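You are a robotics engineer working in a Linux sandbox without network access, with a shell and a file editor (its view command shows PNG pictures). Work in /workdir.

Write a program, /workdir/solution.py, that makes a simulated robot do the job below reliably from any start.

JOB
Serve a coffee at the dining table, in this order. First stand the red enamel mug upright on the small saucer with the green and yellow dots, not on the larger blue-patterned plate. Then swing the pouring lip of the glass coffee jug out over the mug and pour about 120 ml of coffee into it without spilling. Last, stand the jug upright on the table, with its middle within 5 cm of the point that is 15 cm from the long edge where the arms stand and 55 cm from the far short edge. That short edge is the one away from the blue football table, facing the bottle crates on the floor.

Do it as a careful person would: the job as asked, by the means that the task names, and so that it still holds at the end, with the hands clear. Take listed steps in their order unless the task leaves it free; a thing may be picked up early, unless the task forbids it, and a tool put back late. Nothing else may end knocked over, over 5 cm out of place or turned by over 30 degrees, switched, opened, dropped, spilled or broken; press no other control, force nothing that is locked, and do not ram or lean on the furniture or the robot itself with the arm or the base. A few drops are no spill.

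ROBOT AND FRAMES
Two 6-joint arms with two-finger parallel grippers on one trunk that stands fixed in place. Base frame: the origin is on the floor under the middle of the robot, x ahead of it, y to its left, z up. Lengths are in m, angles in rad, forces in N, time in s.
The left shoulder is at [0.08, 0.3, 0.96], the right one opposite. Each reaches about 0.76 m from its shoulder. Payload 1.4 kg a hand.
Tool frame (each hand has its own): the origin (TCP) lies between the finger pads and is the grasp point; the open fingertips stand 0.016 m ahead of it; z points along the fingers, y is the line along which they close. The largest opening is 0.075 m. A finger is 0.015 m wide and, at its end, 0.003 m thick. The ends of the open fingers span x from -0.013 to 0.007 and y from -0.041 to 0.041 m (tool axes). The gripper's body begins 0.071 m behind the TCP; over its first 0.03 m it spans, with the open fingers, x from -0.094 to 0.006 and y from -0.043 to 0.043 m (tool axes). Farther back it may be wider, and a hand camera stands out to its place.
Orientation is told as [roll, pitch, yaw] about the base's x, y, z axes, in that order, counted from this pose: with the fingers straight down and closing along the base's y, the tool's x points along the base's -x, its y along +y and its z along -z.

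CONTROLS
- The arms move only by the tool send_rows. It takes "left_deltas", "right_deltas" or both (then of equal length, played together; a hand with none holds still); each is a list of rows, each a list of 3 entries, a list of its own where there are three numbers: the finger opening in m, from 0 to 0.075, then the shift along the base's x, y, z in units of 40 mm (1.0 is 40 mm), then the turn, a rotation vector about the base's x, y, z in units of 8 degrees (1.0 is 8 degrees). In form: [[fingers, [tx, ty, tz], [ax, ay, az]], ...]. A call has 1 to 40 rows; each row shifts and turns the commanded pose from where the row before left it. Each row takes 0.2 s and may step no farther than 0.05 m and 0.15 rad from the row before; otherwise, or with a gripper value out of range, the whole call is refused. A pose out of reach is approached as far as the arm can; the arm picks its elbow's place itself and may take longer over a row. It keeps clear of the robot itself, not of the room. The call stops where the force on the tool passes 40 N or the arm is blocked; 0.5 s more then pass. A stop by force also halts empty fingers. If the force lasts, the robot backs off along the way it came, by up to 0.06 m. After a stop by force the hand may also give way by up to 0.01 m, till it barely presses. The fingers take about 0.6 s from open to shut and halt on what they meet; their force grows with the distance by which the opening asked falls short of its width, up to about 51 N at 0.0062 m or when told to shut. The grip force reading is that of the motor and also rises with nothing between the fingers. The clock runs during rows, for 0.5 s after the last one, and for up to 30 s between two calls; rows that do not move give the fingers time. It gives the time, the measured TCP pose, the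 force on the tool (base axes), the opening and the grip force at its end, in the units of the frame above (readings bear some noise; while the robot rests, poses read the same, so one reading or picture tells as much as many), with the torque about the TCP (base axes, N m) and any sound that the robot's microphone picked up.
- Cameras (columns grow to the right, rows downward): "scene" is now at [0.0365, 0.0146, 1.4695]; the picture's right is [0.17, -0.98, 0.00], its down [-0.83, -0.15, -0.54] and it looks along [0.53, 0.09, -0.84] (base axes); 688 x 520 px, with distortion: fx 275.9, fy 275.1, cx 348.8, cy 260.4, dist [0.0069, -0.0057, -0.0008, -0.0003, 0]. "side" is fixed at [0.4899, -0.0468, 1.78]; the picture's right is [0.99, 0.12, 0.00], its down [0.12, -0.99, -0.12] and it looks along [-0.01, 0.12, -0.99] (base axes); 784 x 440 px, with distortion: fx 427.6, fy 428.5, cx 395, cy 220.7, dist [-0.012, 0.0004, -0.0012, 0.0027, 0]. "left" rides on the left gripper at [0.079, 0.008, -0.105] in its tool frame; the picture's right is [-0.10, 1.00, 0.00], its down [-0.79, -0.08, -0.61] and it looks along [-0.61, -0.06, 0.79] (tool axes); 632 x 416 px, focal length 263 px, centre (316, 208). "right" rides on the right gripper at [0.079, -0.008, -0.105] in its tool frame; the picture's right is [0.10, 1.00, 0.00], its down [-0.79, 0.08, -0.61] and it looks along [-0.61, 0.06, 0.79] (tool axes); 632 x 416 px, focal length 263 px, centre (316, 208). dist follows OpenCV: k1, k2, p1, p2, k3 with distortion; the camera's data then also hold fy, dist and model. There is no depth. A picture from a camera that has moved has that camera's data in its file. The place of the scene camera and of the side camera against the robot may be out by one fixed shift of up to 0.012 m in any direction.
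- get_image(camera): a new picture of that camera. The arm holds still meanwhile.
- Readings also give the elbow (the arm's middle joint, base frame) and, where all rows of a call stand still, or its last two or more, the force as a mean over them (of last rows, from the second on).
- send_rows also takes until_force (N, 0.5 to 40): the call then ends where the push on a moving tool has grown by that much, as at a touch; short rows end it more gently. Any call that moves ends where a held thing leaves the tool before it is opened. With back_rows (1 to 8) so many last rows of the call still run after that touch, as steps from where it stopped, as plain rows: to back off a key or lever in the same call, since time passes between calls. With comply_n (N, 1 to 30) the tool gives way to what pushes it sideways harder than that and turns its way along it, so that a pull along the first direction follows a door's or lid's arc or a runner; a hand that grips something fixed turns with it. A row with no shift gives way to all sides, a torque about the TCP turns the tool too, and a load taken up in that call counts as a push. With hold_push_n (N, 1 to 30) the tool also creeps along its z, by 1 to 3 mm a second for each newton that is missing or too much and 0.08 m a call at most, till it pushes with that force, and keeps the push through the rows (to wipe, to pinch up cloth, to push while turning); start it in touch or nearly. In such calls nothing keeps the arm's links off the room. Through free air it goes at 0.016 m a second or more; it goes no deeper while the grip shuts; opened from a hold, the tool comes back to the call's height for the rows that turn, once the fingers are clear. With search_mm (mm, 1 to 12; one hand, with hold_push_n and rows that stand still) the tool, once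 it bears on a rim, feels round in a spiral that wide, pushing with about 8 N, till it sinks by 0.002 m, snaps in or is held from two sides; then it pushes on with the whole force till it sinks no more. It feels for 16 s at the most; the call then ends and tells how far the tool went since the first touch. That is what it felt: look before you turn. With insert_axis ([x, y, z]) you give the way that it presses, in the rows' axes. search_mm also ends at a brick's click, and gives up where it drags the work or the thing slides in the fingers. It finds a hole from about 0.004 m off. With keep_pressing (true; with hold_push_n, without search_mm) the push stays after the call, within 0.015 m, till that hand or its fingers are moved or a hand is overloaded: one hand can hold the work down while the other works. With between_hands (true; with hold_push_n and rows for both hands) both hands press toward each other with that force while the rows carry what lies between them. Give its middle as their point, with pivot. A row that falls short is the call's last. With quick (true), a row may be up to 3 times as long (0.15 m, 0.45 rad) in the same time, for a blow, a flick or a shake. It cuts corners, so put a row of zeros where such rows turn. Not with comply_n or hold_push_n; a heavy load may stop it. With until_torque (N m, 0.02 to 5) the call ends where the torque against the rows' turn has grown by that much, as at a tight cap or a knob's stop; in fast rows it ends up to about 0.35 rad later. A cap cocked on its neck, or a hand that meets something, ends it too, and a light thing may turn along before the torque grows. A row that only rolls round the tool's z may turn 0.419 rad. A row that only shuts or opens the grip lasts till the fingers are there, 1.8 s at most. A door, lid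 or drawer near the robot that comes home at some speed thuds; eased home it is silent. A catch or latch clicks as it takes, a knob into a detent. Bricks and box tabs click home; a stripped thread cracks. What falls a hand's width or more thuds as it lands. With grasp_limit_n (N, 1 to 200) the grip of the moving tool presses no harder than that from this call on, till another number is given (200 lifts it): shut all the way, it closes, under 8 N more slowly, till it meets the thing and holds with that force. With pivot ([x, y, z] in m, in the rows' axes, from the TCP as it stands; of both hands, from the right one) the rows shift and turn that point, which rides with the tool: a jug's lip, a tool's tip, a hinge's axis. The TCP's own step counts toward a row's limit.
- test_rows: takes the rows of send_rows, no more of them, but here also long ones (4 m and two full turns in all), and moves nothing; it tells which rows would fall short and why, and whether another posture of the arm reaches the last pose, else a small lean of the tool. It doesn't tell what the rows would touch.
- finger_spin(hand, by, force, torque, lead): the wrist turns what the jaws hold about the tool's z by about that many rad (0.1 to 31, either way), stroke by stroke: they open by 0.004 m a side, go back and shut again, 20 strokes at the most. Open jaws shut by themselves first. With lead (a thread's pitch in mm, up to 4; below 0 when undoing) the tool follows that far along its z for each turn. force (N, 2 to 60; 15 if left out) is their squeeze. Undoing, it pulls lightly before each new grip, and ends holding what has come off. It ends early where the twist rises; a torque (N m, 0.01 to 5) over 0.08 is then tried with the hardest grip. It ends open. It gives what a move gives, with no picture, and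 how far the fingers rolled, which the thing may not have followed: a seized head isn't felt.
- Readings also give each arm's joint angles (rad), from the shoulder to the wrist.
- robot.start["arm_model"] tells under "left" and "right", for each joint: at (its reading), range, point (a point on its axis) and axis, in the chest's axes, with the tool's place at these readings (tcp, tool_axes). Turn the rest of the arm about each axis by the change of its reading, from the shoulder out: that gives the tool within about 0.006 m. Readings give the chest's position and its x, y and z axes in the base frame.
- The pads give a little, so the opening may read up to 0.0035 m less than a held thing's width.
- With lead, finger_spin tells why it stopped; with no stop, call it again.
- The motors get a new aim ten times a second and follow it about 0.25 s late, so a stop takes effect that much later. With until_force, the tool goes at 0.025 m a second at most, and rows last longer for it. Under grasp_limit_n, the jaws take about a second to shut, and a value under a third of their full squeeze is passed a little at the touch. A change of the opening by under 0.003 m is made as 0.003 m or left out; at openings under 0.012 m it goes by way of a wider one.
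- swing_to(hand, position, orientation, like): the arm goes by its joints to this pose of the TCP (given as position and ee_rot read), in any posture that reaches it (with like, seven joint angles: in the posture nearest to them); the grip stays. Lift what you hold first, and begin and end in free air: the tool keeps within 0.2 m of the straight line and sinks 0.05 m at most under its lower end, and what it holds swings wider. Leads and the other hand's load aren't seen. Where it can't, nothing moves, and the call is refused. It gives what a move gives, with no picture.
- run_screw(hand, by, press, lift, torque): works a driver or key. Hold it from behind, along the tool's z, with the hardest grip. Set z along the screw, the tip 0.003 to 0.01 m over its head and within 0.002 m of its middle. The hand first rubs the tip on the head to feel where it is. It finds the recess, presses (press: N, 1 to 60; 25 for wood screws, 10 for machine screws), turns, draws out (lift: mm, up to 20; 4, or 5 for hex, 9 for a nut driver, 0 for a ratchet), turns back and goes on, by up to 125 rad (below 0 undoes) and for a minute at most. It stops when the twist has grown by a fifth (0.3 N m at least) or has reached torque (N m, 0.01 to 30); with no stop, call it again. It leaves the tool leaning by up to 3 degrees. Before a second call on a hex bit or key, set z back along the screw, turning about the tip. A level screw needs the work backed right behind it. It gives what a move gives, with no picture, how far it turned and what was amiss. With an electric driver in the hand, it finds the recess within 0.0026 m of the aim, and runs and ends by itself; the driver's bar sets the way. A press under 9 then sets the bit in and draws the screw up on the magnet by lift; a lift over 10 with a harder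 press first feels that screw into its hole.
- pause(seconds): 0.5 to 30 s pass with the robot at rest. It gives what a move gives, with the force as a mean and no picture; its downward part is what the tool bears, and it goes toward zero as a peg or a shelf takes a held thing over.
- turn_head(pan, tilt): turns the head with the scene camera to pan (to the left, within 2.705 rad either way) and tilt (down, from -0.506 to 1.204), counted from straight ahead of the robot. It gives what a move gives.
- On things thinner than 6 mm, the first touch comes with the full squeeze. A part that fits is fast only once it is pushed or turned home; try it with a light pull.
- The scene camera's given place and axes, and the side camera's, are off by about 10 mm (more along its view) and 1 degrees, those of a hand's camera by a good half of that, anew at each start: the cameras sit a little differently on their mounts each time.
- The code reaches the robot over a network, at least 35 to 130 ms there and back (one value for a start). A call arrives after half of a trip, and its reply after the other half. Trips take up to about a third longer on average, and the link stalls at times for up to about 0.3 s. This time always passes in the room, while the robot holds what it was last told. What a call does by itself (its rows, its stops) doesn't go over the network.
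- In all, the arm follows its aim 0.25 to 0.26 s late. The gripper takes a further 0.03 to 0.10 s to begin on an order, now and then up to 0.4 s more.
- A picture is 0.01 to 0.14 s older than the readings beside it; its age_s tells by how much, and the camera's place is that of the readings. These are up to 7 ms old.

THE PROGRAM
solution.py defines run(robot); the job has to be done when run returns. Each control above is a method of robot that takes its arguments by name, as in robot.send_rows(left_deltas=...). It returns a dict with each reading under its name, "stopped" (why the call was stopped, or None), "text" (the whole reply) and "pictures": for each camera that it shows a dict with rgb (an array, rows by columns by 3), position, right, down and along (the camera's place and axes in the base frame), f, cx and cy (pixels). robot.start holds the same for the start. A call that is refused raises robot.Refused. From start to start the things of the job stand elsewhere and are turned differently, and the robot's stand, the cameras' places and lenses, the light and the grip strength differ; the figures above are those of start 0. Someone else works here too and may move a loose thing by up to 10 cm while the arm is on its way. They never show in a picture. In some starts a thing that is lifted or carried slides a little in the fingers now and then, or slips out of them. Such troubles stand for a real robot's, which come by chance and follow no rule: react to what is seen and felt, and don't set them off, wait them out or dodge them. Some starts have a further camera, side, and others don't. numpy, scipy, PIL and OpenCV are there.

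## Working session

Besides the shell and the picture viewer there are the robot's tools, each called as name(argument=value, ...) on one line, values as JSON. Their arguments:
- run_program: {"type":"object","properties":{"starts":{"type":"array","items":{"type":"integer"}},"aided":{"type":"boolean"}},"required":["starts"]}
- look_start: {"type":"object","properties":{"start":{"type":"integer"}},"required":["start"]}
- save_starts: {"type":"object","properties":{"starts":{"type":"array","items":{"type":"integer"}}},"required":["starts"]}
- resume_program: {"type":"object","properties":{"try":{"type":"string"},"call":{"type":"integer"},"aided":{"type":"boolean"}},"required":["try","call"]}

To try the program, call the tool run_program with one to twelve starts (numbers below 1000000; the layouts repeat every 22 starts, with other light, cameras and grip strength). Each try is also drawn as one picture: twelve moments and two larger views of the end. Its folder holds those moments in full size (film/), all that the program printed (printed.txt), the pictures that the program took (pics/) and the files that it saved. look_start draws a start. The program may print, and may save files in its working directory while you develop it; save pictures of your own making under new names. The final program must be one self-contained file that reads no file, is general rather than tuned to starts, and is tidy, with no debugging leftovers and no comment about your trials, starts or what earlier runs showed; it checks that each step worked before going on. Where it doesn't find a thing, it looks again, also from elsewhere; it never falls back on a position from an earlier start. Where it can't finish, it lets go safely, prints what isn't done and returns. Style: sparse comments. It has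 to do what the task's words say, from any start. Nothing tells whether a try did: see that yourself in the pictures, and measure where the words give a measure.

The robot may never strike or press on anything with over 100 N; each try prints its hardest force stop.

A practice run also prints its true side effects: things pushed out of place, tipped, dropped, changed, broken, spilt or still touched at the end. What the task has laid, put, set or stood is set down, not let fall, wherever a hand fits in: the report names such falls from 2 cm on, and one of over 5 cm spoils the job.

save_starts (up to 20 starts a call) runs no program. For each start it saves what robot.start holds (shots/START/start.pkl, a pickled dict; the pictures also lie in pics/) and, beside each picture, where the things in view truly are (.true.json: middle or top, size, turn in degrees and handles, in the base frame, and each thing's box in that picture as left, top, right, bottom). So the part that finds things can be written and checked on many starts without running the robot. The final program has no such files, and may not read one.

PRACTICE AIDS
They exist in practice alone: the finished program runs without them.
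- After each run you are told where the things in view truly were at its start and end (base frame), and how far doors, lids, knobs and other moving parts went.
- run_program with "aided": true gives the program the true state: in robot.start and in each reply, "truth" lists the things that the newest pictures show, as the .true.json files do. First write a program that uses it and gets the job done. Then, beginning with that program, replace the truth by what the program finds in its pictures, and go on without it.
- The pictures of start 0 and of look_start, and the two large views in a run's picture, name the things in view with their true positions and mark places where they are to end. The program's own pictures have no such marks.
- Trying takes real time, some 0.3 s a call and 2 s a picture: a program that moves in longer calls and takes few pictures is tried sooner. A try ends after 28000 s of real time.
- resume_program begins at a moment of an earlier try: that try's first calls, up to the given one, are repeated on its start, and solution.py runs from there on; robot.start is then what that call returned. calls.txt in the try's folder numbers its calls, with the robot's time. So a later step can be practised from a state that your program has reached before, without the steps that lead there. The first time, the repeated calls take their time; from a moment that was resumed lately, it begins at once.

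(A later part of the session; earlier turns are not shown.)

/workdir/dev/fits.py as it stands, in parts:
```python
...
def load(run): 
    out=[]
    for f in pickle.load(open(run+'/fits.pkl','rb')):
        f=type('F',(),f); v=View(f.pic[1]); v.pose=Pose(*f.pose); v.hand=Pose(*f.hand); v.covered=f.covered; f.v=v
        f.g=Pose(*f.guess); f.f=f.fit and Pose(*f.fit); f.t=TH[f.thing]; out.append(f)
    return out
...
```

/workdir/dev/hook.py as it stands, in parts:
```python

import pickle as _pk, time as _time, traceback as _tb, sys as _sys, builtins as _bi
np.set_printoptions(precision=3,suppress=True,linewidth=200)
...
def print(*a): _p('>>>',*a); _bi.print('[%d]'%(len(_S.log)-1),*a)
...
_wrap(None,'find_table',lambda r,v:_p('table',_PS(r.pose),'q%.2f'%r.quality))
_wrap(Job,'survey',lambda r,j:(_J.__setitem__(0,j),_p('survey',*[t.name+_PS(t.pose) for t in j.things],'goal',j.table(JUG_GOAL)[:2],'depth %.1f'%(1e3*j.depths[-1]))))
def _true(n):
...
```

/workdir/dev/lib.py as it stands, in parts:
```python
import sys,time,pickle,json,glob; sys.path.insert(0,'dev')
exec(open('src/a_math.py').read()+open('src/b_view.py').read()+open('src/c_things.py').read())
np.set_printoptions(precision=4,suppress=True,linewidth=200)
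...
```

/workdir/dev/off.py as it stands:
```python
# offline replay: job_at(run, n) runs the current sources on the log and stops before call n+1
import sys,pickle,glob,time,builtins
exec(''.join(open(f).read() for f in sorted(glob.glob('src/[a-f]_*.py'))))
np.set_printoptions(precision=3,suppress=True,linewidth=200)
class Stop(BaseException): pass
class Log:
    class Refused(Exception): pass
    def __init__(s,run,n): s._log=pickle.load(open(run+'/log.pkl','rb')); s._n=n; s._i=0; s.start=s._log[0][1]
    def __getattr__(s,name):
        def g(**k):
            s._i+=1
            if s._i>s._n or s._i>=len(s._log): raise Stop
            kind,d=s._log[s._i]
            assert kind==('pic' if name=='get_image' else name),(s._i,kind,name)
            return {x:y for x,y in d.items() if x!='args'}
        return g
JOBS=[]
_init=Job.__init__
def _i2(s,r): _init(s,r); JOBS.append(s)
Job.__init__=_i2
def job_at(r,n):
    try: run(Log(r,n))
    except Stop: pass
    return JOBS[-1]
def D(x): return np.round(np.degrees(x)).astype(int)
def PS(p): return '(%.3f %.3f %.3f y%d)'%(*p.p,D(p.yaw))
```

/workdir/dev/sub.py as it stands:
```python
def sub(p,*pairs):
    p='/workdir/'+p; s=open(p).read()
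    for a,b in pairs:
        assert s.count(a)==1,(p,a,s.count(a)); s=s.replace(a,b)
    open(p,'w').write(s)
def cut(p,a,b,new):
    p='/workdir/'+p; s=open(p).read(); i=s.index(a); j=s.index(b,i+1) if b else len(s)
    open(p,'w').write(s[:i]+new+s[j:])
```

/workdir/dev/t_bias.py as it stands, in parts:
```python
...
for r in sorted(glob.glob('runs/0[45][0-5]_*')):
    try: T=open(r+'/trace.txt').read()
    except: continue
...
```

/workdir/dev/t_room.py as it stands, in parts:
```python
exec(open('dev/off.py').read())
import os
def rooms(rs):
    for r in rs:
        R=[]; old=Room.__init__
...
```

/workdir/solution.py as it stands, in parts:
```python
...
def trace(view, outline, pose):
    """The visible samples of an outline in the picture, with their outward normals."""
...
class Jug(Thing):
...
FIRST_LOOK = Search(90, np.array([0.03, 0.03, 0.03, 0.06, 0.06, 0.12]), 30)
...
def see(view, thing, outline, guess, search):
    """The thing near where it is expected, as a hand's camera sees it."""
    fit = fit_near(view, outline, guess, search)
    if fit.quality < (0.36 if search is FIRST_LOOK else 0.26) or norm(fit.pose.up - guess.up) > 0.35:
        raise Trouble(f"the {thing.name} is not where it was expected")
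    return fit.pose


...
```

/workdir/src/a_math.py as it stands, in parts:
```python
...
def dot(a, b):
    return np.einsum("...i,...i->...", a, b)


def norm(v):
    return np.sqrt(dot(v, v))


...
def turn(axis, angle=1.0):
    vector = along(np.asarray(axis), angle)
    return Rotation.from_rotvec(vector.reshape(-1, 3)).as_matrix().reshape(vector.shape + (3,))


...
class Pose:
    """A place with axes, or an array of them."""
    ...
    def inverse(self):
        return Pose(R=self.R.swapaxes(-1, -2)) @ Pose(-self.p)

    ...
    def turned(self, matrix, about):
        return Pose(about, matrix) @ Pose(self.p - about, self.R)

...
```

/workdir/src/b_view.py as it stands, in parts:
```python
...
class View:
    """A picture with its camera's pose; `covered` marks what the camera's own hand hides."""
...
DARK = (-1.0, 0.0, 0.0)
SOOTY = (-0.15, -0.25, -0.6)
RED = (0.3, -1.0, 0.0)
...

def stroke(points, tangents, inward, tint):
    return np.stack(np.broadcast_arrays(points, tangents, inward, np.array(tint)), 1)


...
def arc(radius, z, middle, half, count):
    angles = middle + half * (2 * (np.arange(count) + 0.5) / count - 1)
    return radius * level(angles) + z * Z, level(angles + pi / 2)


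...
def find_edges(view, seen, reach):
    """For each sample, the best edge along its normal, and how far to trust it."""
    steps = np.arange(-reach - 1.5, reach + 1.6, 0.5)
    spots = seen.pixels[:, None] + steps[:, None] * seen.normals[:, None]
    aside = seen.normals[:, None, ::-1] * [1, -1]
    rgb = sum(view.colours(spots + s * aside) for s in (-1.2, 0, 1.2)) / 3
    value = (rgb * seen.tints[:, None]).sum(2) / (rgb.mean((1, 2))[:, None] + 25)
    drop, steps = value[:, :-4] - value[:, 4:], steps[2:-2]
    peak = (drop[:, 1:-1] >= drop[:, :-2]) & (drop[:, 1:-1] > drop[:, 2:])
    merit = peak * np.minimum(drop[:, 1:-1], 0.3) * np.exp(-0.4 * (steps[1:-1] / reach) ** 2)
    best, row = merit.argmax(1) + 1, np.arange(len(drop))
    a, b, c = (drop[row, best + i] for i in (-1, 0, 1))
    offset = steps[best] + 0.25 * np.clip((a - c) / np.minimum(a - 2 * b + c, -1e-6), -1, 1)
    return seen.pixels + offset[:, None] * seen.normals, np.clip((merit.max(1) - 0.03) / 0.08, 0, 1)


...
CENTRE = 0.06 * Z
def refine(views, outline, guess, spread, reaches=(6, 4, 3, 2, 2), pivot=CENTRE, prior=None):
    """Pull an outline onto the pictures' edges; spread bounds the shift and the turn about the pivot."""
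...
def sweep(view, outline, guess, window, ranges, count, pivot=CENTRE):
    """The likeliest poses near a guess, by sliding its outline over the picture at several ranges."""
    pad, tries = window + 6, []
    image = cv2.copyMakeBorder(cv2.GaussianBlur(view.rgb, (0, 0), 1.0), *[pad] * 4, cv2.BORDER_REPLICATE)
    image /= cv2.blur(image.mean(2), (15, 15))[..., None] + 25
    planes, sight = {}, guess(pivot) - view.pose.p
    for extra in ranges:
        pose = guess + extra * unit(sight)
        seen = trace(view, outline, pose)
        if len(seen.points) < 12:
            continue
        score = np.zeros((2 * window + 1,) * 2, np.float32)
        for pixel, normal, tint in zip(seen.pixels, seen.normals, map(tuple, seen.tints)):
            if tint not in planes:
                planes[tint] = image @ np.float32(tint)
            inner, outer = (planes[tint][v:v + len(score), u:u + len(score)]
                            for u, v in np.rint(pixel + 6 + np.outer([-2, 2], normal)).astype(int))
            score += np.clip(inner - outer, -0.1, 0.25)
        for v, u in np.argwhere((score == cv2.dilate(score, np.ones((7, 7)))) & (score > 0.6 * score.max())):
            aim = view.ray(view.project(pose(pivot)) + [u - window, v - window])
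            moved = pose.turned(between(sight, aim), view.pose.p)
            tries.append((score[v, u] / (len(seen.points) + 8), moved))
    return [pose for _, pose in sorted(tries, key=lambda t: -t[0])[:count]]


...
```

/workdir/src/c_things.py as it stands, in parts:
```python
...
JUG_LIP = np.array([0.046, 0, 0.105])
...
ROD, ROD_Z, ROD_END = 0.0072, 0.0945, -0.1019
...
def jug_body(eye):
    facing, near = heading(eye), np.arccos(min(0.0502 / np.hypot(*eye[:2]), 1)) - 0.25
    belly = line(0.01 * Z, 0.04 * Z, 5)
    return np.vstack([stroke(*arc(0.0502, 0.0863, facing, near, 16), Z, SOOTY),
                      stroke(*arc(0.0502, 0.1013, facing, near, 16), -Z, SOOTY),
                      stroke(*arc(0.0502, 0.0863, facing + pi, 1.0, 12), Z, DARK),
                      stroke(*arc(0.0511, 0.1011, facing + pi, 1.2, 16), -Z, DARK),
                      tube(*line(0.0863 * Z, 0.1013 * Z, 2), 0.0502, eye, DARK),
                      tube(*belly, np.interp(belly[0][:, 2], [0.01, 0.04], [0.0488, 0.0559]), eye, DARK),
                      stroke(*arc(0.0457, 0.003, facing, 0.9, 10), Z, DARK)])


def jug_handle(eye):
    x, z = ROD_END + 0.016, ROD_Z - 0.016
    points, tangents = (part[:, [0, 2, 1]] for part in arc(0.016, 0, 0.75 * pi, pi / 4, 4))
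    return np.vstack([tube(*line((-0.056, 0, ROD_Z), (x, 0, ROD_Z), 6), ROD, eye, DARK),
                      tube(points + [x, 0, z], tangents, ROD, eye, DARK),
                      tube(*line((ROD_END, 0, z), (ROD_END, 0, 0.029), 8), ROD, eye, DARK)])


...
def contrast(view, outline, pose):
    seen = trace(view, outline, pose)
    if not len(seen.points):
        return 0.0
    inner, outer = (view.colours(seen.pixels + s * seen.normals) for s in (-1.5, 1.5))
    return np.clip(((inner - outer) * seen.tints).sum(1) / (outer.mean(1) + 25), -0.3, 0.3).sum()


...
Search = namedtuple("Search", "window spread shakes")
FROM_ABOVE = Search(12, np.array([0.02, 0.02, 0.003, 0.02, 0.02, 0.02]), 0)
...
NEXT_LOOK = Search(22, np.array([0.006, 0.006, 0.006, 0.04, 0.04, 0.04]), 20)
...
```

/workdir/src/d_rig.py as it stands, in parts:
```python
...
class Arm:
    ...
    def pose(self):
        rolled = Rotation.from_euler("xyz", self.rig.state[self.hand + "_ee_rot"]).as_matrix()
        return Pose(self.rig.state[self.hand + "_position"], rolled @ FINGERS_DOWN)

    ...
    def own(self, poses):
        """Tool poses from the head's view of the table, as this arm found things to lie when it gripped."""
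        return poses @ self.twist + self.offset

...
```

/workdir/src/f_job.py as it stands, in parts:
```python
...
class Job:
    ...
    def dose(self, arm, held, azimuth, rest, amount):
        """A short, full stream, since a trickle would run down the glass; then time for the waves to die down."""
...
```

View /workdir/v/a.png

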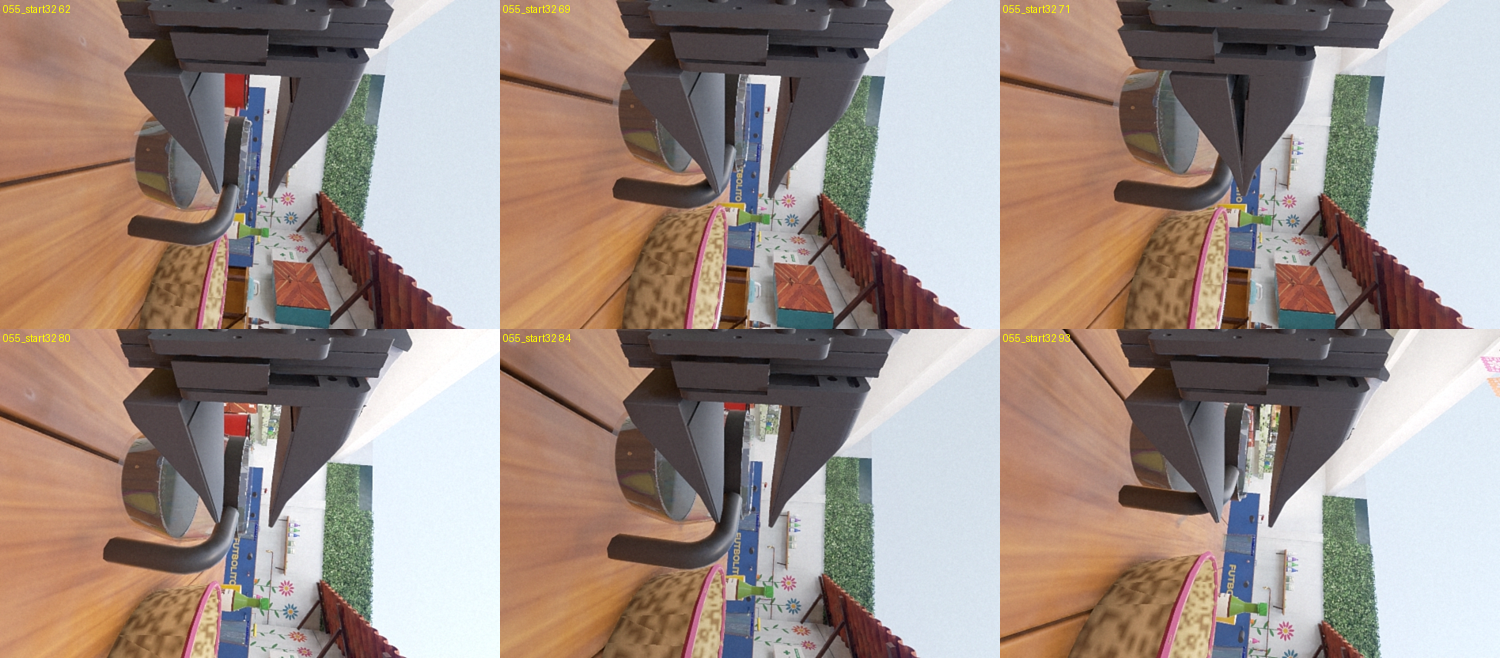

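```bash
cd /workdir && cat > dev/t_see.py <<'EOF'
# record every fit of a replayed run: t_see.py run lastcall -> /tmp/see.pkl
exec(open('dev/off.py').read())
import os
def record(r,n):
    S={}; _f=fit_near
    def f(view,outline,guess,search):
        x=_f(view,outline,guess,search); S[JOBS[-1].rig.robot._i]=(view,guess,search is FIRST_LOOK,x); return x
    globals()['fit_near']=f; job_at(r,n); globals()['fit_near']=_f
    return S
def overlay(v,items,k=2):
    im=cv2.resize(np.ascontiguousarray(v.rgb.clip(0,255).astype('u1')[:,:,::-1]),None,fx=k,fy=k,interpolation=cv2.INTER_CUBIC)
    for px,col in items:
        for q in px: cv2.circle(im,tuple(np.rint(((np.clip(q,-999,2000)+.5)*k-.5)*16).astype(int)),24,col,-1,cv2.LINE_AA,4)
    return np.ascontiguousarray(im[::-1,::-1])
EOF
cp src/e_plan.py /tmp/e_new.py; python - <<'EOF'
s=open('runs/055_start32/solution.py').read(); s=s[:s.index('import pickle as _pk')]
t=open('dev/off.py').read().replace("exec(''.join(open(f).read() for f in sorted(glob.glob('src/[a-f]_*.py'))))","""import os
_s=open(os.environ['OLD']+'/solution.py').read().split('import pickle as _pk')[0] if os.environ.get('OLD') else ''.join(open(f).read() for f in sorted(glob.glob('src/[a-f]_*.py')))
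exec(_s)""")
open('dev/off.py','w').write(t)
EOF
cat > /tmp/t4.py <<'EOF'
exec(open('dev/t_see.py').read())
S=record('runs/055_start32',147); pickle.dump(S,open('/tmp/see.pkl','wb'))
ims=[overlay(S[i][0],[(trace(S[i][0],Jug().outline,S[i][3].pose).pixels,(0,255,0))],3)[330:960,400:1150] for i in (59,62,66,139)]
cv2.imwrite('v/a.png',np.vstack([np.hstack(ims[:2]),np.hstack(ims[2:])]))
EOF
OLD=runs/055_start32 python /tmp/t4.py
```

```text
the grip on the jug is not sound
the jug has shifted
the jug is not where it was expected
```

View /workdir/v/a.png

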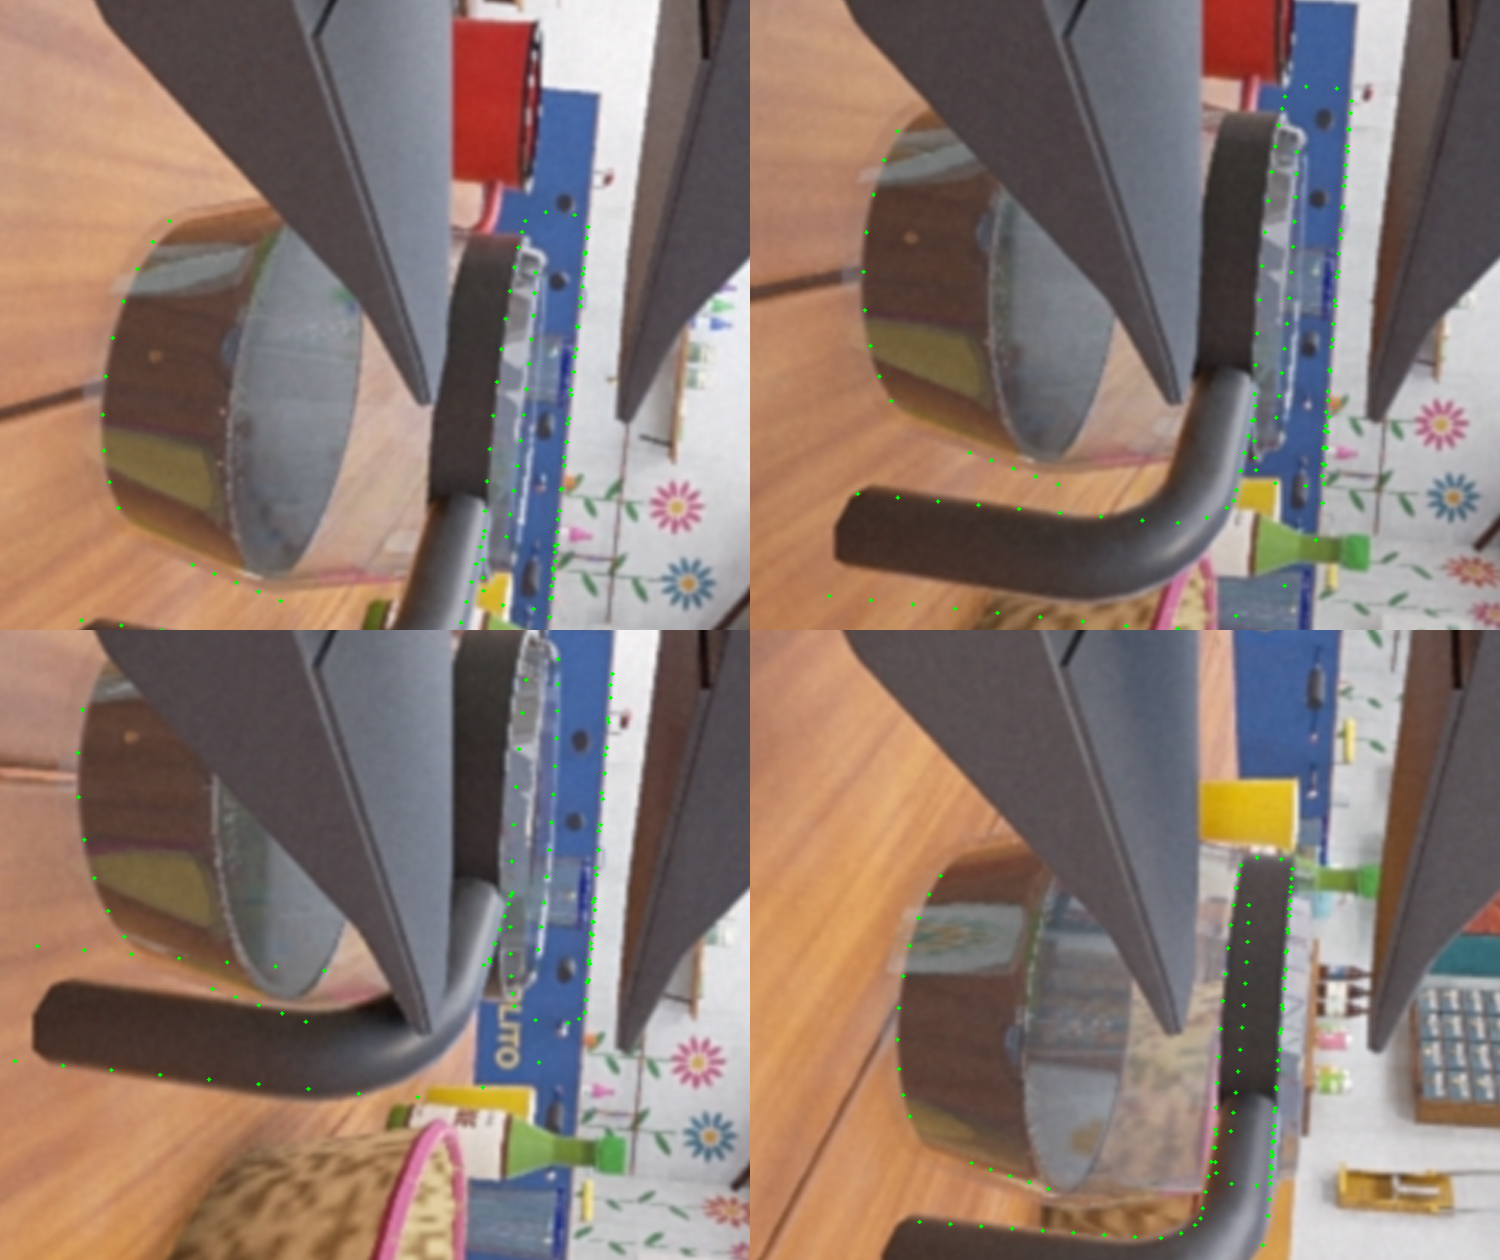

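```bash
cd /workdir && cat > dev/c_handle.py <<'EOF'
# collect all hand-camera jug fits of the aided batch (and some unaided) for offline tests
import sys,os,subprocess,pickle,glob
exec(open('dev/t_see.py').read())
out=[]
for r in sys.argv[1:]:
    _f=fit_near; _t=Job.take; cur=[None]
    def f(view,outline,guess,search):
        x=_f(view,outline,guess,search); j=JOBS[-1]
        if getattr(outline,'__self__',None) is j.jug or (outline is jug_body and search is not FROM_ABOVE):
            i=j.rig.robot._i; T=[t for t in j.rig.robot._log[i][1].get('truth') or [] if t['name']=='coffee jug']
            v=View.__new__(View); v.__dict__.update(view.__dict__); v.rgb=view.rgb.astype(np.float16)
            out.append(dict(run=r[5:],call=i,view=v,guess=guess,first=search is FIRST_LOOK,fit=x,kind='watch' if outline is jug_body else 'held' if any(a.laden for a in j.rig.arms) else cur[0],truth=T and T[0]))
        return x
    def t(s,arm,thing,grip,opening,widths): cur[0]='handle' if widths[0]>0.01 else 'rim'; return _t(s,arm,thing,grip,opening,widths)
    fit_near=f; Job.take=t
    _l=Log.__init__
    def li(s,run,n):
        _l(s,run,n)
        if os.path.exists(run+'/data.pkl'):
            skip={d['call']-k for d in pickle.load(open(run+'/data.pkl','rb')) for k in (1,2)}
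            s._log=[e for i,e in enumerate(s._log) if i not in skip]
    Log.__init__=li
    try: job_at(r,999)
    except AssertionError as e: print(r,'diverged',e)
    fit_near=_f; Job.take=_t; Log.__init__=_l
pickle.dump(out,open('/tmp/jugfits_%s.pkl'%sys.argv[1][5:],'wb')); print(len(out))
EOF
(OLD=runs/055_start32 python dev/c_handle.py runs/055_start{29,30,31,32,33,34} | tail -2) & (OLD=runs/055_start32 python dev/c_handle.py runs/055_start{35,36,37,38,39,40} | tail -2); wait; OLD=runs/053_start23 python dev/c_handle.py runs/053_start* | tail -1
```

```text
the load has slipped in the right hand
135
Not done: the jug is not in its place
147
157
```

```bash
cd /workdir && cat > dev/t_handle.py <<'EOF'
exec(open('dev/t_see.py').read())
F=sum((pickle.load(open(f,'rb')) for f in sorted(glob.glob('/tmp/jugfits_*.pkl'))),[])
for d in F: d['view'].rgb=d['view'].rgb.astype(np.float32)
J=Jug()
def thorough(d,n=150,outline=None):
    rng=np.random.default_rng(1); v=d['view']; outline=outline or J.outline; fits=[]
    for _ in range(n):
        g=d['fit'].pose; c=g(CENTRE); s=g.turned(turn(rng.normal(size=3)*[.05,.05,.08]),c)+rng.normal(size=3)*0.006+0.12*rng.normal()*(c-v.pose.p)
        fits.append(refine([v],outline,s,FIRST_LOOK.spread,(12,9,6,4,3,2,2)))
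    return sorted(fits,key=lambda f:-f.quality)
BAR=np.array([-0.075,0,ROD_Z])
if __name__=='__main__' and len(sys.argv)==1:
  for d in F:
    if d['kind']=='handle' and d['first']:
        fs=thorough(d,60); b=fs[0]; far=[f for f in fs if f.pose and norm(f.pose(BAR)-b.pose(BAR))>0.01]
        print(d['run'],d['call'],'q%.2f'%d['fit'].quality,'best q%.2f'%b.quality,'moved',np.round(1e3*(b.pose(BAR)-d['fit'].pose(BAR))),'rival q%.2f'%(far[0].quality if far else 0))
EOF
python dev/t_handle.py
```

```text
053_start20 82 q0.56 best q0.57 moved [0. 0. 0.] rival q0.48
053_start22 44 q0.59 best q0.61 moved [-0.  0.  0.] rival q0.50
053_start23 68 q0.52 best q0.55 moved [-0. -0.  0.] rival q0.47
053_start24 110 q0.53 best q0.61 moved [-0. -0. -0.] rival q0.47
053_start25 62 q0.61 best q0.62 moved [-0.  0. -0.] rival q0.49
053_start26 84 q0.59 best q0.57 moved [-0.  5. -0.] rival q0.56
053_start27 61 q0.58 best q0.59 moved [-0.  0.  0.] rival q0.55
053_start28 65 q0.54 best q0.55 moved [ 0. -0. -0.] rival q0.46
055_start29 63 q0.58 best q0.58 moved [-0.  0. -0.] rival q0.55
055_start30 63 q0.51 best q0.56 moved [0. 0. 0.] rival q0.51
055_start31 61 q0.53 best q0.54 moved [-0.  0.  0.] rival q0.53
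055_start32 59 q0.53 best q0.56 moved [-3. -1.  0.] rival q0.53
055_start32 77 q0.52 best q0.53 moved [ 2.  5. -0.] rival q0.47
055_start32 89 q0.41 best q0.50 moved [  7. -20.   0.] rival q0.47
055_start32 139 q0.60 best q0.64 moved [0. 0. 0.] rival q0.57
055_start32 204 q0.56 best q0.61 moved [-0.  0.  0.] rival q0.56
055_start32 229 q0.56 best q0.60 moved [0. 0. 0.] rival q0.55
055_start33 84 q0.53 best q0.53 moved [-0. -0.  0.] rival q0.44
055_start35 62 q0.53 best q0.55 moved [-0. -0.  0.] rival q0.53
055_start36 63 q0.56 best q0.58 moved [ 0. -0. -0.] rival q0.55
055_start37 58 q0.56 best q0.56 moved [-0.  0. -0.] rival q0.52
055_start38 65 q0.53 best q0.54 moved [-0. -0. -0.] rival q0.54
055_start39 92 q0.56 best q0.60 moved [-0.  2.  0.] rival q0.51
055_start39 117 q0.56 best q0.59 moved [ 0.  0. -0.] rival q0.53
055_start40 71 q0.58 best q0.63 moved [-0.  0. -0.] rival q0.50
055_start40 96 q0.52 best q0.53 moved [ 0.  0. -0.] rival q0.46
055_start40 141 q0.53 best q0.56 moved [ 0.  0. -0.] rival q0.50
```

```bash
cd /workdir && python - <<'EOF'
exec(open('dev/sub.py').read())
sub('src/b_view.py',
('''def stroke(points''','''def shade(rgb, tints):
    return dot(rgb, tints)


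def stroke(points'''),
('value = (rgb * seen.tints[:, None]).sum(2) /','value = shade(rgb, seen.tints[:, None]) /'),
('image @ np.float32(tint)','shade(image, np.float32(tint))'))
EOF
cat > dev/t_handle2.py <<'EOF'
exec(open('dev/t_handle.py').read().split("if __name__")[0])
import os
_jb,_jh=jug_body,jug_handle
def variant(k,scale):
    """black samples get the marker tint; k = chroma weight"""
    global shade
    def shade(rgb,tints):
        black=(tints[...,0]==tints[...,1])
        return dot(rgb,tints)+black*k*3*tints[...,0]*np.ptp(rgb,axis=-1)
    def body(eye):
        o=_jb(eye); 
        if scale: o[:64,3]=-scale/3
        return o
    def handle(eye):
        o=_jh(eye)
        if scale: o[:,3]=-scale/3
        return o
    return body,lambda eye:np.vstack([body(eye),handle(eye)])
if __name__=='__main__':
  H=[d for d in F if d['kind']=='handle' and d['first']]
  for k,scale in eval(sys.argv[1]):
    body,outline=variant(k,scale); row=[]; bad=[]
    for d in H:
        fs=[f for f in thorough(d,70,outline) if f.pose]; b=fs[0]; far=[f for f in fs if norm(f.pose(BAR)-b.pose(BAR))>0.01]
        mv=b.pose(BAR)-d['fit'].pose(BAR)
        if d['run']=='055_start32' and d['call']<100 or norm(mv)>0.006: bad.append('%s:%d q%.2f %s'%(d['run'][-2:],d['call'],b.quality,np.round(1e3*mv)))
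        else: row.append((b.quality,b.quality-far[0].quality,norm(mv)*1e3))
    row=np.array(row); print(k,scale,'mean',row.mean(0),'min',row.min(0)[:2],*bad,flush=True)
EOF
(python dev/t_handle2.py "[(0,0),(1,1),(1,0.5)]" > /tmp/o1 &  python dev/t_handle2.py "[(1.5,0.3),(1,0.3),(0,0.4)]" > /tmp/o2; wait); cat /tmp/o1 /tmp/o2
```

```text
0 0 mean [0.578 0.064 0.444] min [0.529 0.002] 32:59 q0.56 [-3. -1.  0.] 32:77 q0.53 [ 2.  5. -0.] 32:89 q0.50 [  7. -20.   0.]
1 1 mean [0.589 0.067 0.621] min [0.534 0.015] 24:110 q0.59 [-6. -2. -0.] 29:63 q0.57 [ 9. -3. -1.] 31:61 q0.56 [  7. -12.  -2.] 32:59 q0.56 [ 13.  26. -17.] 32:77 q0.54 [ 0. -4.  0.] 32:89 q0.48 [  6. -21.   0.]
1 0.5 mean [0.558 0.067 0.77 ] min [0.504 0.003] 29:63 q0.54 [ 9. -2. -0.] 32:59 q0.53 [ 13.  26. -17.] 32:77 q0.49 [ 1. -3.  0.] 32:89 q0.45 [  6. -21.   0.]
1.5 0.3 mean [0.526 0.071 0.958] min [0.468 0.009] 29:63 q0.51 [ 9. -2. -0.] 32:59 q0.49 [ 13.  26. -17.] 32:77 q0.47 [  1.   8. -17.] 32:89 q0.24 [-13.  12. -14.]
1 0.3 mean [0.521 0.075 0.877] min [0.452 0.005] 29:63 q0.50 [ 9. -2. -0.] 32:59 q0.48 [ 13.  27. -17.] 32:77 q0.44 [ -4.  14. -16.] 32:89 q0.31 [  6. -21.   0.] 37:58 q0.47 [ 9. -3. -0.] 38:65 q0.46 [11. -4. -1.]
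0 0.4 mean [0.516 0.069 1.207] min [0.448 0.013] 24:110 q0.53 [-6. -2. -0.] 26:84 q0.52 [-0.  7. -0.] 27:61 q0.48 [  8. -12.  -2.] 29:63 q0.51 [ 9. -2. -0.] 31:61 q0.48 [  6. -12.  -0.] 32:59 q0.47 [ 13.  27. -17.] 32:77 q0.49 [ 2.  6. -0.] 32:89 q0.46 [ 1. -6.  0.] 35:62 q0.52 [ 4.  8. -1.] 37:58 q0.47 [ 9. -3. -1.] 38:65 q0.47 [12. -4. -1.]
```

```bash
cd /workdir && cat > dev/t_handle3.py <<'EOF'
exec(open('dev/t_handle2.py').read().split("if __name__=='__main__':\n  H")[0])
H=[d for d in F if d['kind']=='handle' and d['first']]
for k,scale in eval(sys.argv[1]):
    body,outline=variant(k,scale); row=[]; bad=[]; ims=[]
    for d in H:
        fs=[f for f in thorough(d,70,outline) if f.pose]; b=fs[0]; far=[f for f in fs if abs((f.pose(BAR)-b.pose(BAR))[2])>0.006]
        mv=b.pose(BAR)-d['fit'].pose(BAR); m=b.quality-far[0].quality
        if d['run']=='055_start32' and d['call']<100 or abs(mv[2])>0.004:
            bad.append('%s:%d q%.2f m%.2f %s'%(d['run'][-2:],d['call'],b.quality,m,np.round(1e3*mv)))
            ims.append(overlay(d['view'],[(trace(d['view'],outline,b.pose).pixels,(0,255,0))],2)[180:720,250:750])
        else: row.append((b.quality,m))
    row=np.array(row); print(k,scale,'mean',row.mean(0),'min',row.min(0)[:2],*bad,flush=True)
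    if (k,scale)==(1.5,0.3): cv2.imwrite('v/a.png',np.hstack(ims))
EOF
(python dev/t_handle3.py "[(0,0),(1.5,0.5),(2.5,0.3)]" > /tmp/o1 &  python dev/t_handle3.py "[(1.5,0.3),(2,0.5),(1,0.4)]" > /tmp/o2; wait); cat /tmp/o1 /tmp/o2
```

```text
0 0 mean [0.578 0.203] min [0.529 0.088] 32:59 q0.56 m0.04 [-3. -1.  0.] 32:77 q0.53 m0.14 [ 2.  5. -0.] 32:89 q0.50 m0.20 [  7. -20.   0.]
1.5 0.5 mean [0.563 0.213] min [0.505 0.099] 32:59 q0.54 m0.17 [ 13.  26. -17.] 32:77 q0.52 m0.12 [  1.   8. -17.] 32:89 q0.41 m0.06 [  6. -21.   0.]
2.5 0.3 mean [0.533 0.197] min [0.47  0.086] 32:59 q0.51 m0.12 [ 13.  26. -17.] 32:77 q0.50 m0.13 [  0.   8. -16.] 32:89 q0.36 m0.12 [ 5.  8. 14.]
1.5 0.3 mean [0.525 0.219] min [0.468 0.116] 32:59 q0.49 m0.24 [ 13.  26. -17.] 32:77 q0.47 m0.23 [  1.   8. -17.] 32:89 q0.24 m0.02 [-13.  12. -14.]
2 0.5 mean [0.562 0.205] min [0.508 0.082] 32:59 q0.55 m0.13 [ 13.  26. -17.] 32:77 q0.53 m0.13 [  1.   8. -17.] 32:89 q0.37 m0.10 [ 7. 10. 14.]
1 0.4 mean [0.542 0.221] min [0.485 0.128] 32:59 q0.51 m0.11 [ 13.  26. -17.] 32:77 q0.46 m0.02 [  0.   3. -16.] 32:89 q0.43 m0.20 [  6. -21.   0.]
```

View /workdir/v/a.png

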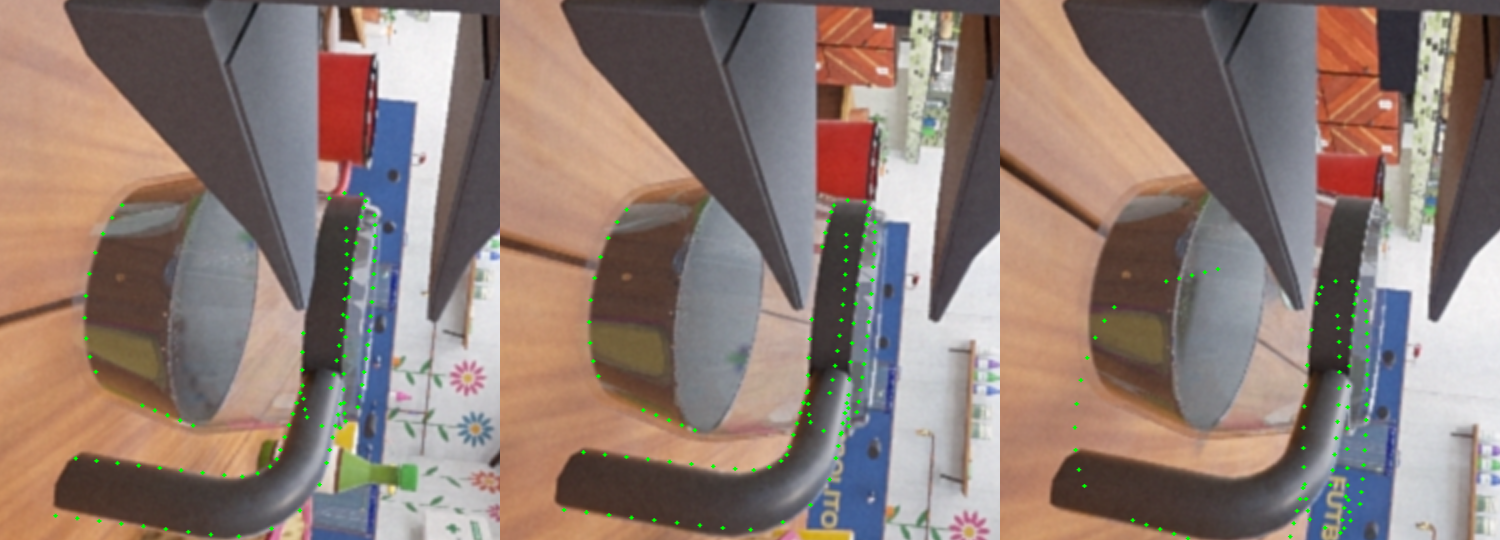

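```bash
cd /workdir && cat > dev/t_handle4.py <<'EOF'
exec(open('dev/t_handle2.py').read().split("if __name__=='__main__':\n  H")[0])
for k,scale in eval(sys.argv[1]):
    body,outline=variant(k,scale); R={}; bad=[]; W=[]
    for d in F:
        f=fit_near(d['view'],body if d['kind']=='watch' else outline,d['guess'],FIRST_LOOK if d['first'] else NEXT_LOOK)
        pt={'handle':BAR,'held':BAR,'rim':0.09*Z,'watch':JUG_LIP}[d['kind']]; mv=1e3*(f.pose(pt)-d['fit'].pose(pt))
        R.setdefault(d['kind'],[]).append((f.quality,d['fit'].quality,min(norm(mv),10)))
        if norm(mv)>8 and d['kind'] in('handle','rim'): bad.append('%s%s:%d q%.2f/%.2f %s'%(d['kind'][0],d['run'][-2:],d['call'],f.quality,d['fit'].quality,np.round(mv).astype(int)))
        if d['kind']=='watch' and d['truth']: W.append((d['first'],np.degrees(f.pose.tilt)-d['truth']['tilt']))
    print(k,scale,*['%s q%.2f/%.2f min %.2f mv %.1f;'%(n,*np.mean(v,0)[:2],np.min(v,0)[0],np.mean(v,0)[2]) for n,v in R.items()])
    W=np.array(W); print('   tilt err first %.1f+-%.1f later %.1f+-%.1f'%tuple(f(W[W[:,0]==i,1]) for i in(1,0) for f in(np.mean,np.std)),*bad,flush=True)
EOF
(python dev/t_handle4.py "[(0,0),(1.5,0.5)]" > /tmp/o1 &  python dev/t_handle4.py "[(1.5,0.3),(1,0.4)]" > /tmp/o2; wait); cat /tmp/o1 /tmp/o2
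```

```text
0 0 rim q0.60/0.60 min 0.20 mv 0.1; handle q0.49/0.49 min 0.24 mv 0.4; held q0.38/0.38 min 0.17 mv 0.6; watch q0.55/0.55 min 0.33 mv 0.8;
   tilt err first -0.4+-2.3 later -1.7+-2.3 h32:84 q0.32/0.36 [-17   5   0] h39:96 q0.49/0.49 [ 3  9 -1]
1.5 0.5 rim q0.55/0.60 min 0.24 mv 0.5; handle q0.47/0.49 min 0.25 mv 1.9; held q0.35/0.38 min 0.15 mv 2.2; watch q0.51/0.55 min 0.32 mv 4.1;
   tilt err first -1.7+-2.1 later -2.0+-2.5 h31:67 q0.45/0.47 [  1 -10   2] h32:59 q0.54/0.53 [ 13  26 -17] h32:66 q0.27/0.47 [ -7 -14  -7] h32:69 q0.37/0.45 [ -6  20 -10] h32:71 q0.25/0.28 [  0  34 -23] h32:77 q0.43/0.52 [  4  20 -18] h32:89 q0.42/0.41 [-38  23 -20] h32:93 q0.30/0.24 [-27  17 -21]
1.5 0.3 rim q0.52/0.60 min 0.25 mv 0.6; handle q0.43/0.49 min 0.07 mv 2.1; held q0.33/0.38 min 0.11 mv 2.2; watch q0.46/0.55 min 0.27 mv 3.5;
   tilt err first -1.3+-1.8 later -1.8+-2.3 h20:93 q0.36/0.43 [7 3 0] h31:67 q0.38/0.47 [  1 -10   2] h32:59 q0.49/0.53 [ 13  26 -17] h32:62 q0.35/0.52 [ 10  25 -19] h32:69 q0.27/0.45 [ -3  20 -10] h32:77 q0.42/0.52 [  4  19 -18] h32:80 q0.34/0.44 [  1  15 -18] h32:89 q0.40/0.41 [-38  23 -20]
1 0.4 rim q0.55/0.60 min 0.26 mv 0.5; handle q0.45/0.49 min 0.19 mv 1.7; held q0.34/0.38 min 0.12 mv 2.4; watch q0.48/0.55 min 0.27 mv 3.3;
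   tilt err first -0.5+-2.0 later -2.0+-2.5 h27:66 q0.41/0.50 [ 1 -9  1] h32:59 q0.51/0.53 [ 13  26 -17] h32:77 q0.42/0.52 [  4  20 -18] h32:84 q0.29/0.36 [-22   2   0] h32:89 q0.41/0.41 [-38  23 -20]
```

```bash
cd /workdir && python - <<'EOF'
exec(open('dev/sub.py').read())
sub('src/b_view.py',
('''def shade(rgb, tints):
    return dot(rgb, tints)
''','''def shade(rgb, tints):
    """Brightness under these weights. Black has to be colourless as well as dark."""
    return dot(rgb, tints) - 0.6 * np.ptp(rgb, axis=-1) * (tints == BLACK).all(-1)
'''),
('shade(image, np.float32(tint))','shade(image, np.array(tint))'),
('SOOTY = (-0.15, -0.25, -0.6)','BLACK = (-0.17, -0.17, -0.17)'))
sub('src/c_things.py',
('Z, SOOTY),\n                      stroke(*arc(0.0502, 0.1013, facing, near, 16), -Z, SOOTY)','Z, BLACK),\n                      stroke(*arc(0.0502, 0.1013, facing, near, 16), -Z, BLACK)'),
('facing + pi, 1.0, 12), Z, DARK)','facing + pi, 1.0, 12), Z, BLACK)'),
('facing + pi, 1.2, 16), -Z, DARK)','facing + pi, 1.2, 16), -Z, BLACK)'),
('2), 0.0502, eye, DARK)','2), 0.0502, eye, BLACK)'),
('6), ROD, eye, DARK)','6), ROD, eye, BLACK)'),('tangents, ROD, eye, DARK)','tangents, ROD, eye, BLACK)'),('8), ROD, eye, DARK)','8), ROD, eye, BLACK)'),
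('np.clip(((inner - outer) * seen.tints).sum(1) / (outer.mean(1) + 25), -0.3, 0.3).sum()','np.clip((shade(inner, seen.tints) - shade(outer, seen.tints)) / (outer.mean(1) + 25), -0.3, 0.3).sum()'))
EOF
cat > dev/t_dose.py <<'EOF'
exec(open('dev/off.py').read())
import re
def V(d):
    v=View.__new__(View); v.rgb=d['rgb'].astype(np.float32); v.covered=d['cov']; v.focal=d['focal']; v.centre=d['centre']; v.pose=Pose(*d['pose']); return v
deg=np.degrees; OUT=[]
for r in sorted(sum((glob.glob('runs/%s_*/data.pkl'%a) for a in sys.argv[1:]),[])):
    X_=pickle.load(open(r,'rb')); T=open(r.replace('data.pkl','trace.txt')).read()
    doses=re.findall(r'dose (\S+) had (\S+) onset (\S+) rest (\S+) felt (\S+) seen (\S+) true (\S+)',T)
    if not doses: continue
    got=[d['poured'] for d in X_ if d['doses']==1]; got=got[0] if got else float(T.split()[-1])
    pre=[d for d in X_ if d['doses']==0]; link=None; E=[]
    for d in pre:
        held=Pose(*d['held']); felt=Pose(*d['pose'])@held.inverse; own=Pose(*d['pose'])@Pose(*d['twist']).inverse@held.inverse
        f=fit_near(V(d['watch']),jug_body,link@felt if link else felt,NEXT_LOOK if link else FIRST_LOOK); link=f.pose@felt.inverse
        t=d['truth']['coffee jug']['tilt']
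        hv=V(d['head']); h=fit_near(hv,Jug().outline,own+-d['offset'],Search(14,np.array([.015]*3+[.07]*3),10))
        E.append((t,deg(felt.tilt)-t,deg(own.tilt)-t,deg(f.pose.tilt)-t,f.quality,deg(h.pose.tilt)-t if h.pose else 0,h.quality))
    E=np.array(E); a,_,onset,rest,_,_,true=map(float,doses[0])
    true_onset=onset+(true-rest)+(a-got)/12
    print(r[5:16],'got %3.0f'%got,'rest-true %+.1f'%(rest-true),'onset-true %+.1f'%(onset-true_onset),'depth %.1f'%(1e3*np.median(pre[0]['depths'])),'| felt %+.1f %+.1f own %+.1f %+.1f'%(E[0,1],E[-1,1],E[0,2],E[-1,2]),'| watch',*['%+.1f(%.2f)'%(e[3],e[4]) for e in E],'| head',*['%+.0f(%.2f)'%(e[5],e[6]) for e in E[[0,-1]]],flush=True)
    OUT.append((r,E,true_onset,np.median(pre[0]['depths'])))
pickle.dump(OUT,open('/tmp/dose.pkl','wb'))
EOF
python dev/t_dose.py 055
```

```text
055_start29 got  61 rest-true +0.5 onset-true -0.7 depth 46.8 | felt -1.2 -0.9 own -3.3 -3.1 | watch +0.2(0.58) +1.8(0.51) +0.4(0.50) | head +0(0.00) +0(0.00)
055_start30 got  39 rest-true +3.9 onset-true +0.9 depth 40.4 | felt +3.4 +3.9 own -1.6 -1.1 | watch -0.3(0.51) -2.1(0.45) -4.6(0.47) -4.7(0.50) | head +0(0.00) +0(0.00)
055_start31 got 100 rest-true -1.3 onset-true +0.8 depth 42.6 | felt -1.2 -0.9 own +0.5 +0.7 | watch -1.8(0.58) -2.9(0.53) -2.6(0.56) -2.3(0.60) | head +0(0.00) +0(0.00)
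055_start32 got  79 rest-true +0.8 onset-true +1.1 depth 41.7 | felt +4.5 +4.6 own -1.1 -1.0 | watch +1.3(0.49) -0.1(0.45) -0.4(0.46) -0.7(0.52) | head +0(0.00) +0(0.00)
055_start33 got  85 rest-true -0.5 onset-true +0.4 depth 40.6 | felt -3.8 -3.1 own -3.0 -2.2 | watch -5.1(0.42) -1.9(0.37) -1.1(0.38) | head -2(0.72) +0(0.00)
055_start35 got  39 rest-true +2.3 onset-true -0.7 depth 49.1 | felt -3.1 -3.0 own -4.9 -4.8 | watch -8.1(0.34) -4.4(0.38) -3.5(0.42) -2.1(0.43) | head +0(0.00) +0(0.00)
055_start37 got  84 rest-true -0.7 onset-true +0.0 depth 45.5 | felt -1.8 -1.5 own -0.6 -0.3 | watch -0.6(0.58) -2.8(0.52) -4.1(0.60) | head +0(0.00) +0(0.00)
055_start38 got  69 rest-true +1.2 onset-true +0.7 depth 51.4 | felt -0.3 -0.1 own -2.6 -2.4 | watch +0.1(0.45) -1.8(0.39) -1.3(0.50) -2.4(0.48) | head +0(0.00) +0(0.00)
055_start39 got   0 rest-true -4.8 onset-true -11.0 depth 43.4 | felt -4.6 -5.0 own -2.4 -2.7 | watch -4.2(0.45) -4.7(0.55) -5.5(0.52) | head +0(0.00) +0(0.00)
055_start40 got  95 rest-true -2.5 onset-true -0.9 depth 46.1 | felt -8.1 -7.9 own -6.0 -5.8 | watch -3.0(0.47) -3.5(0.45) -3.0(0.59) | head -5(0.56) +0(0.00)
```

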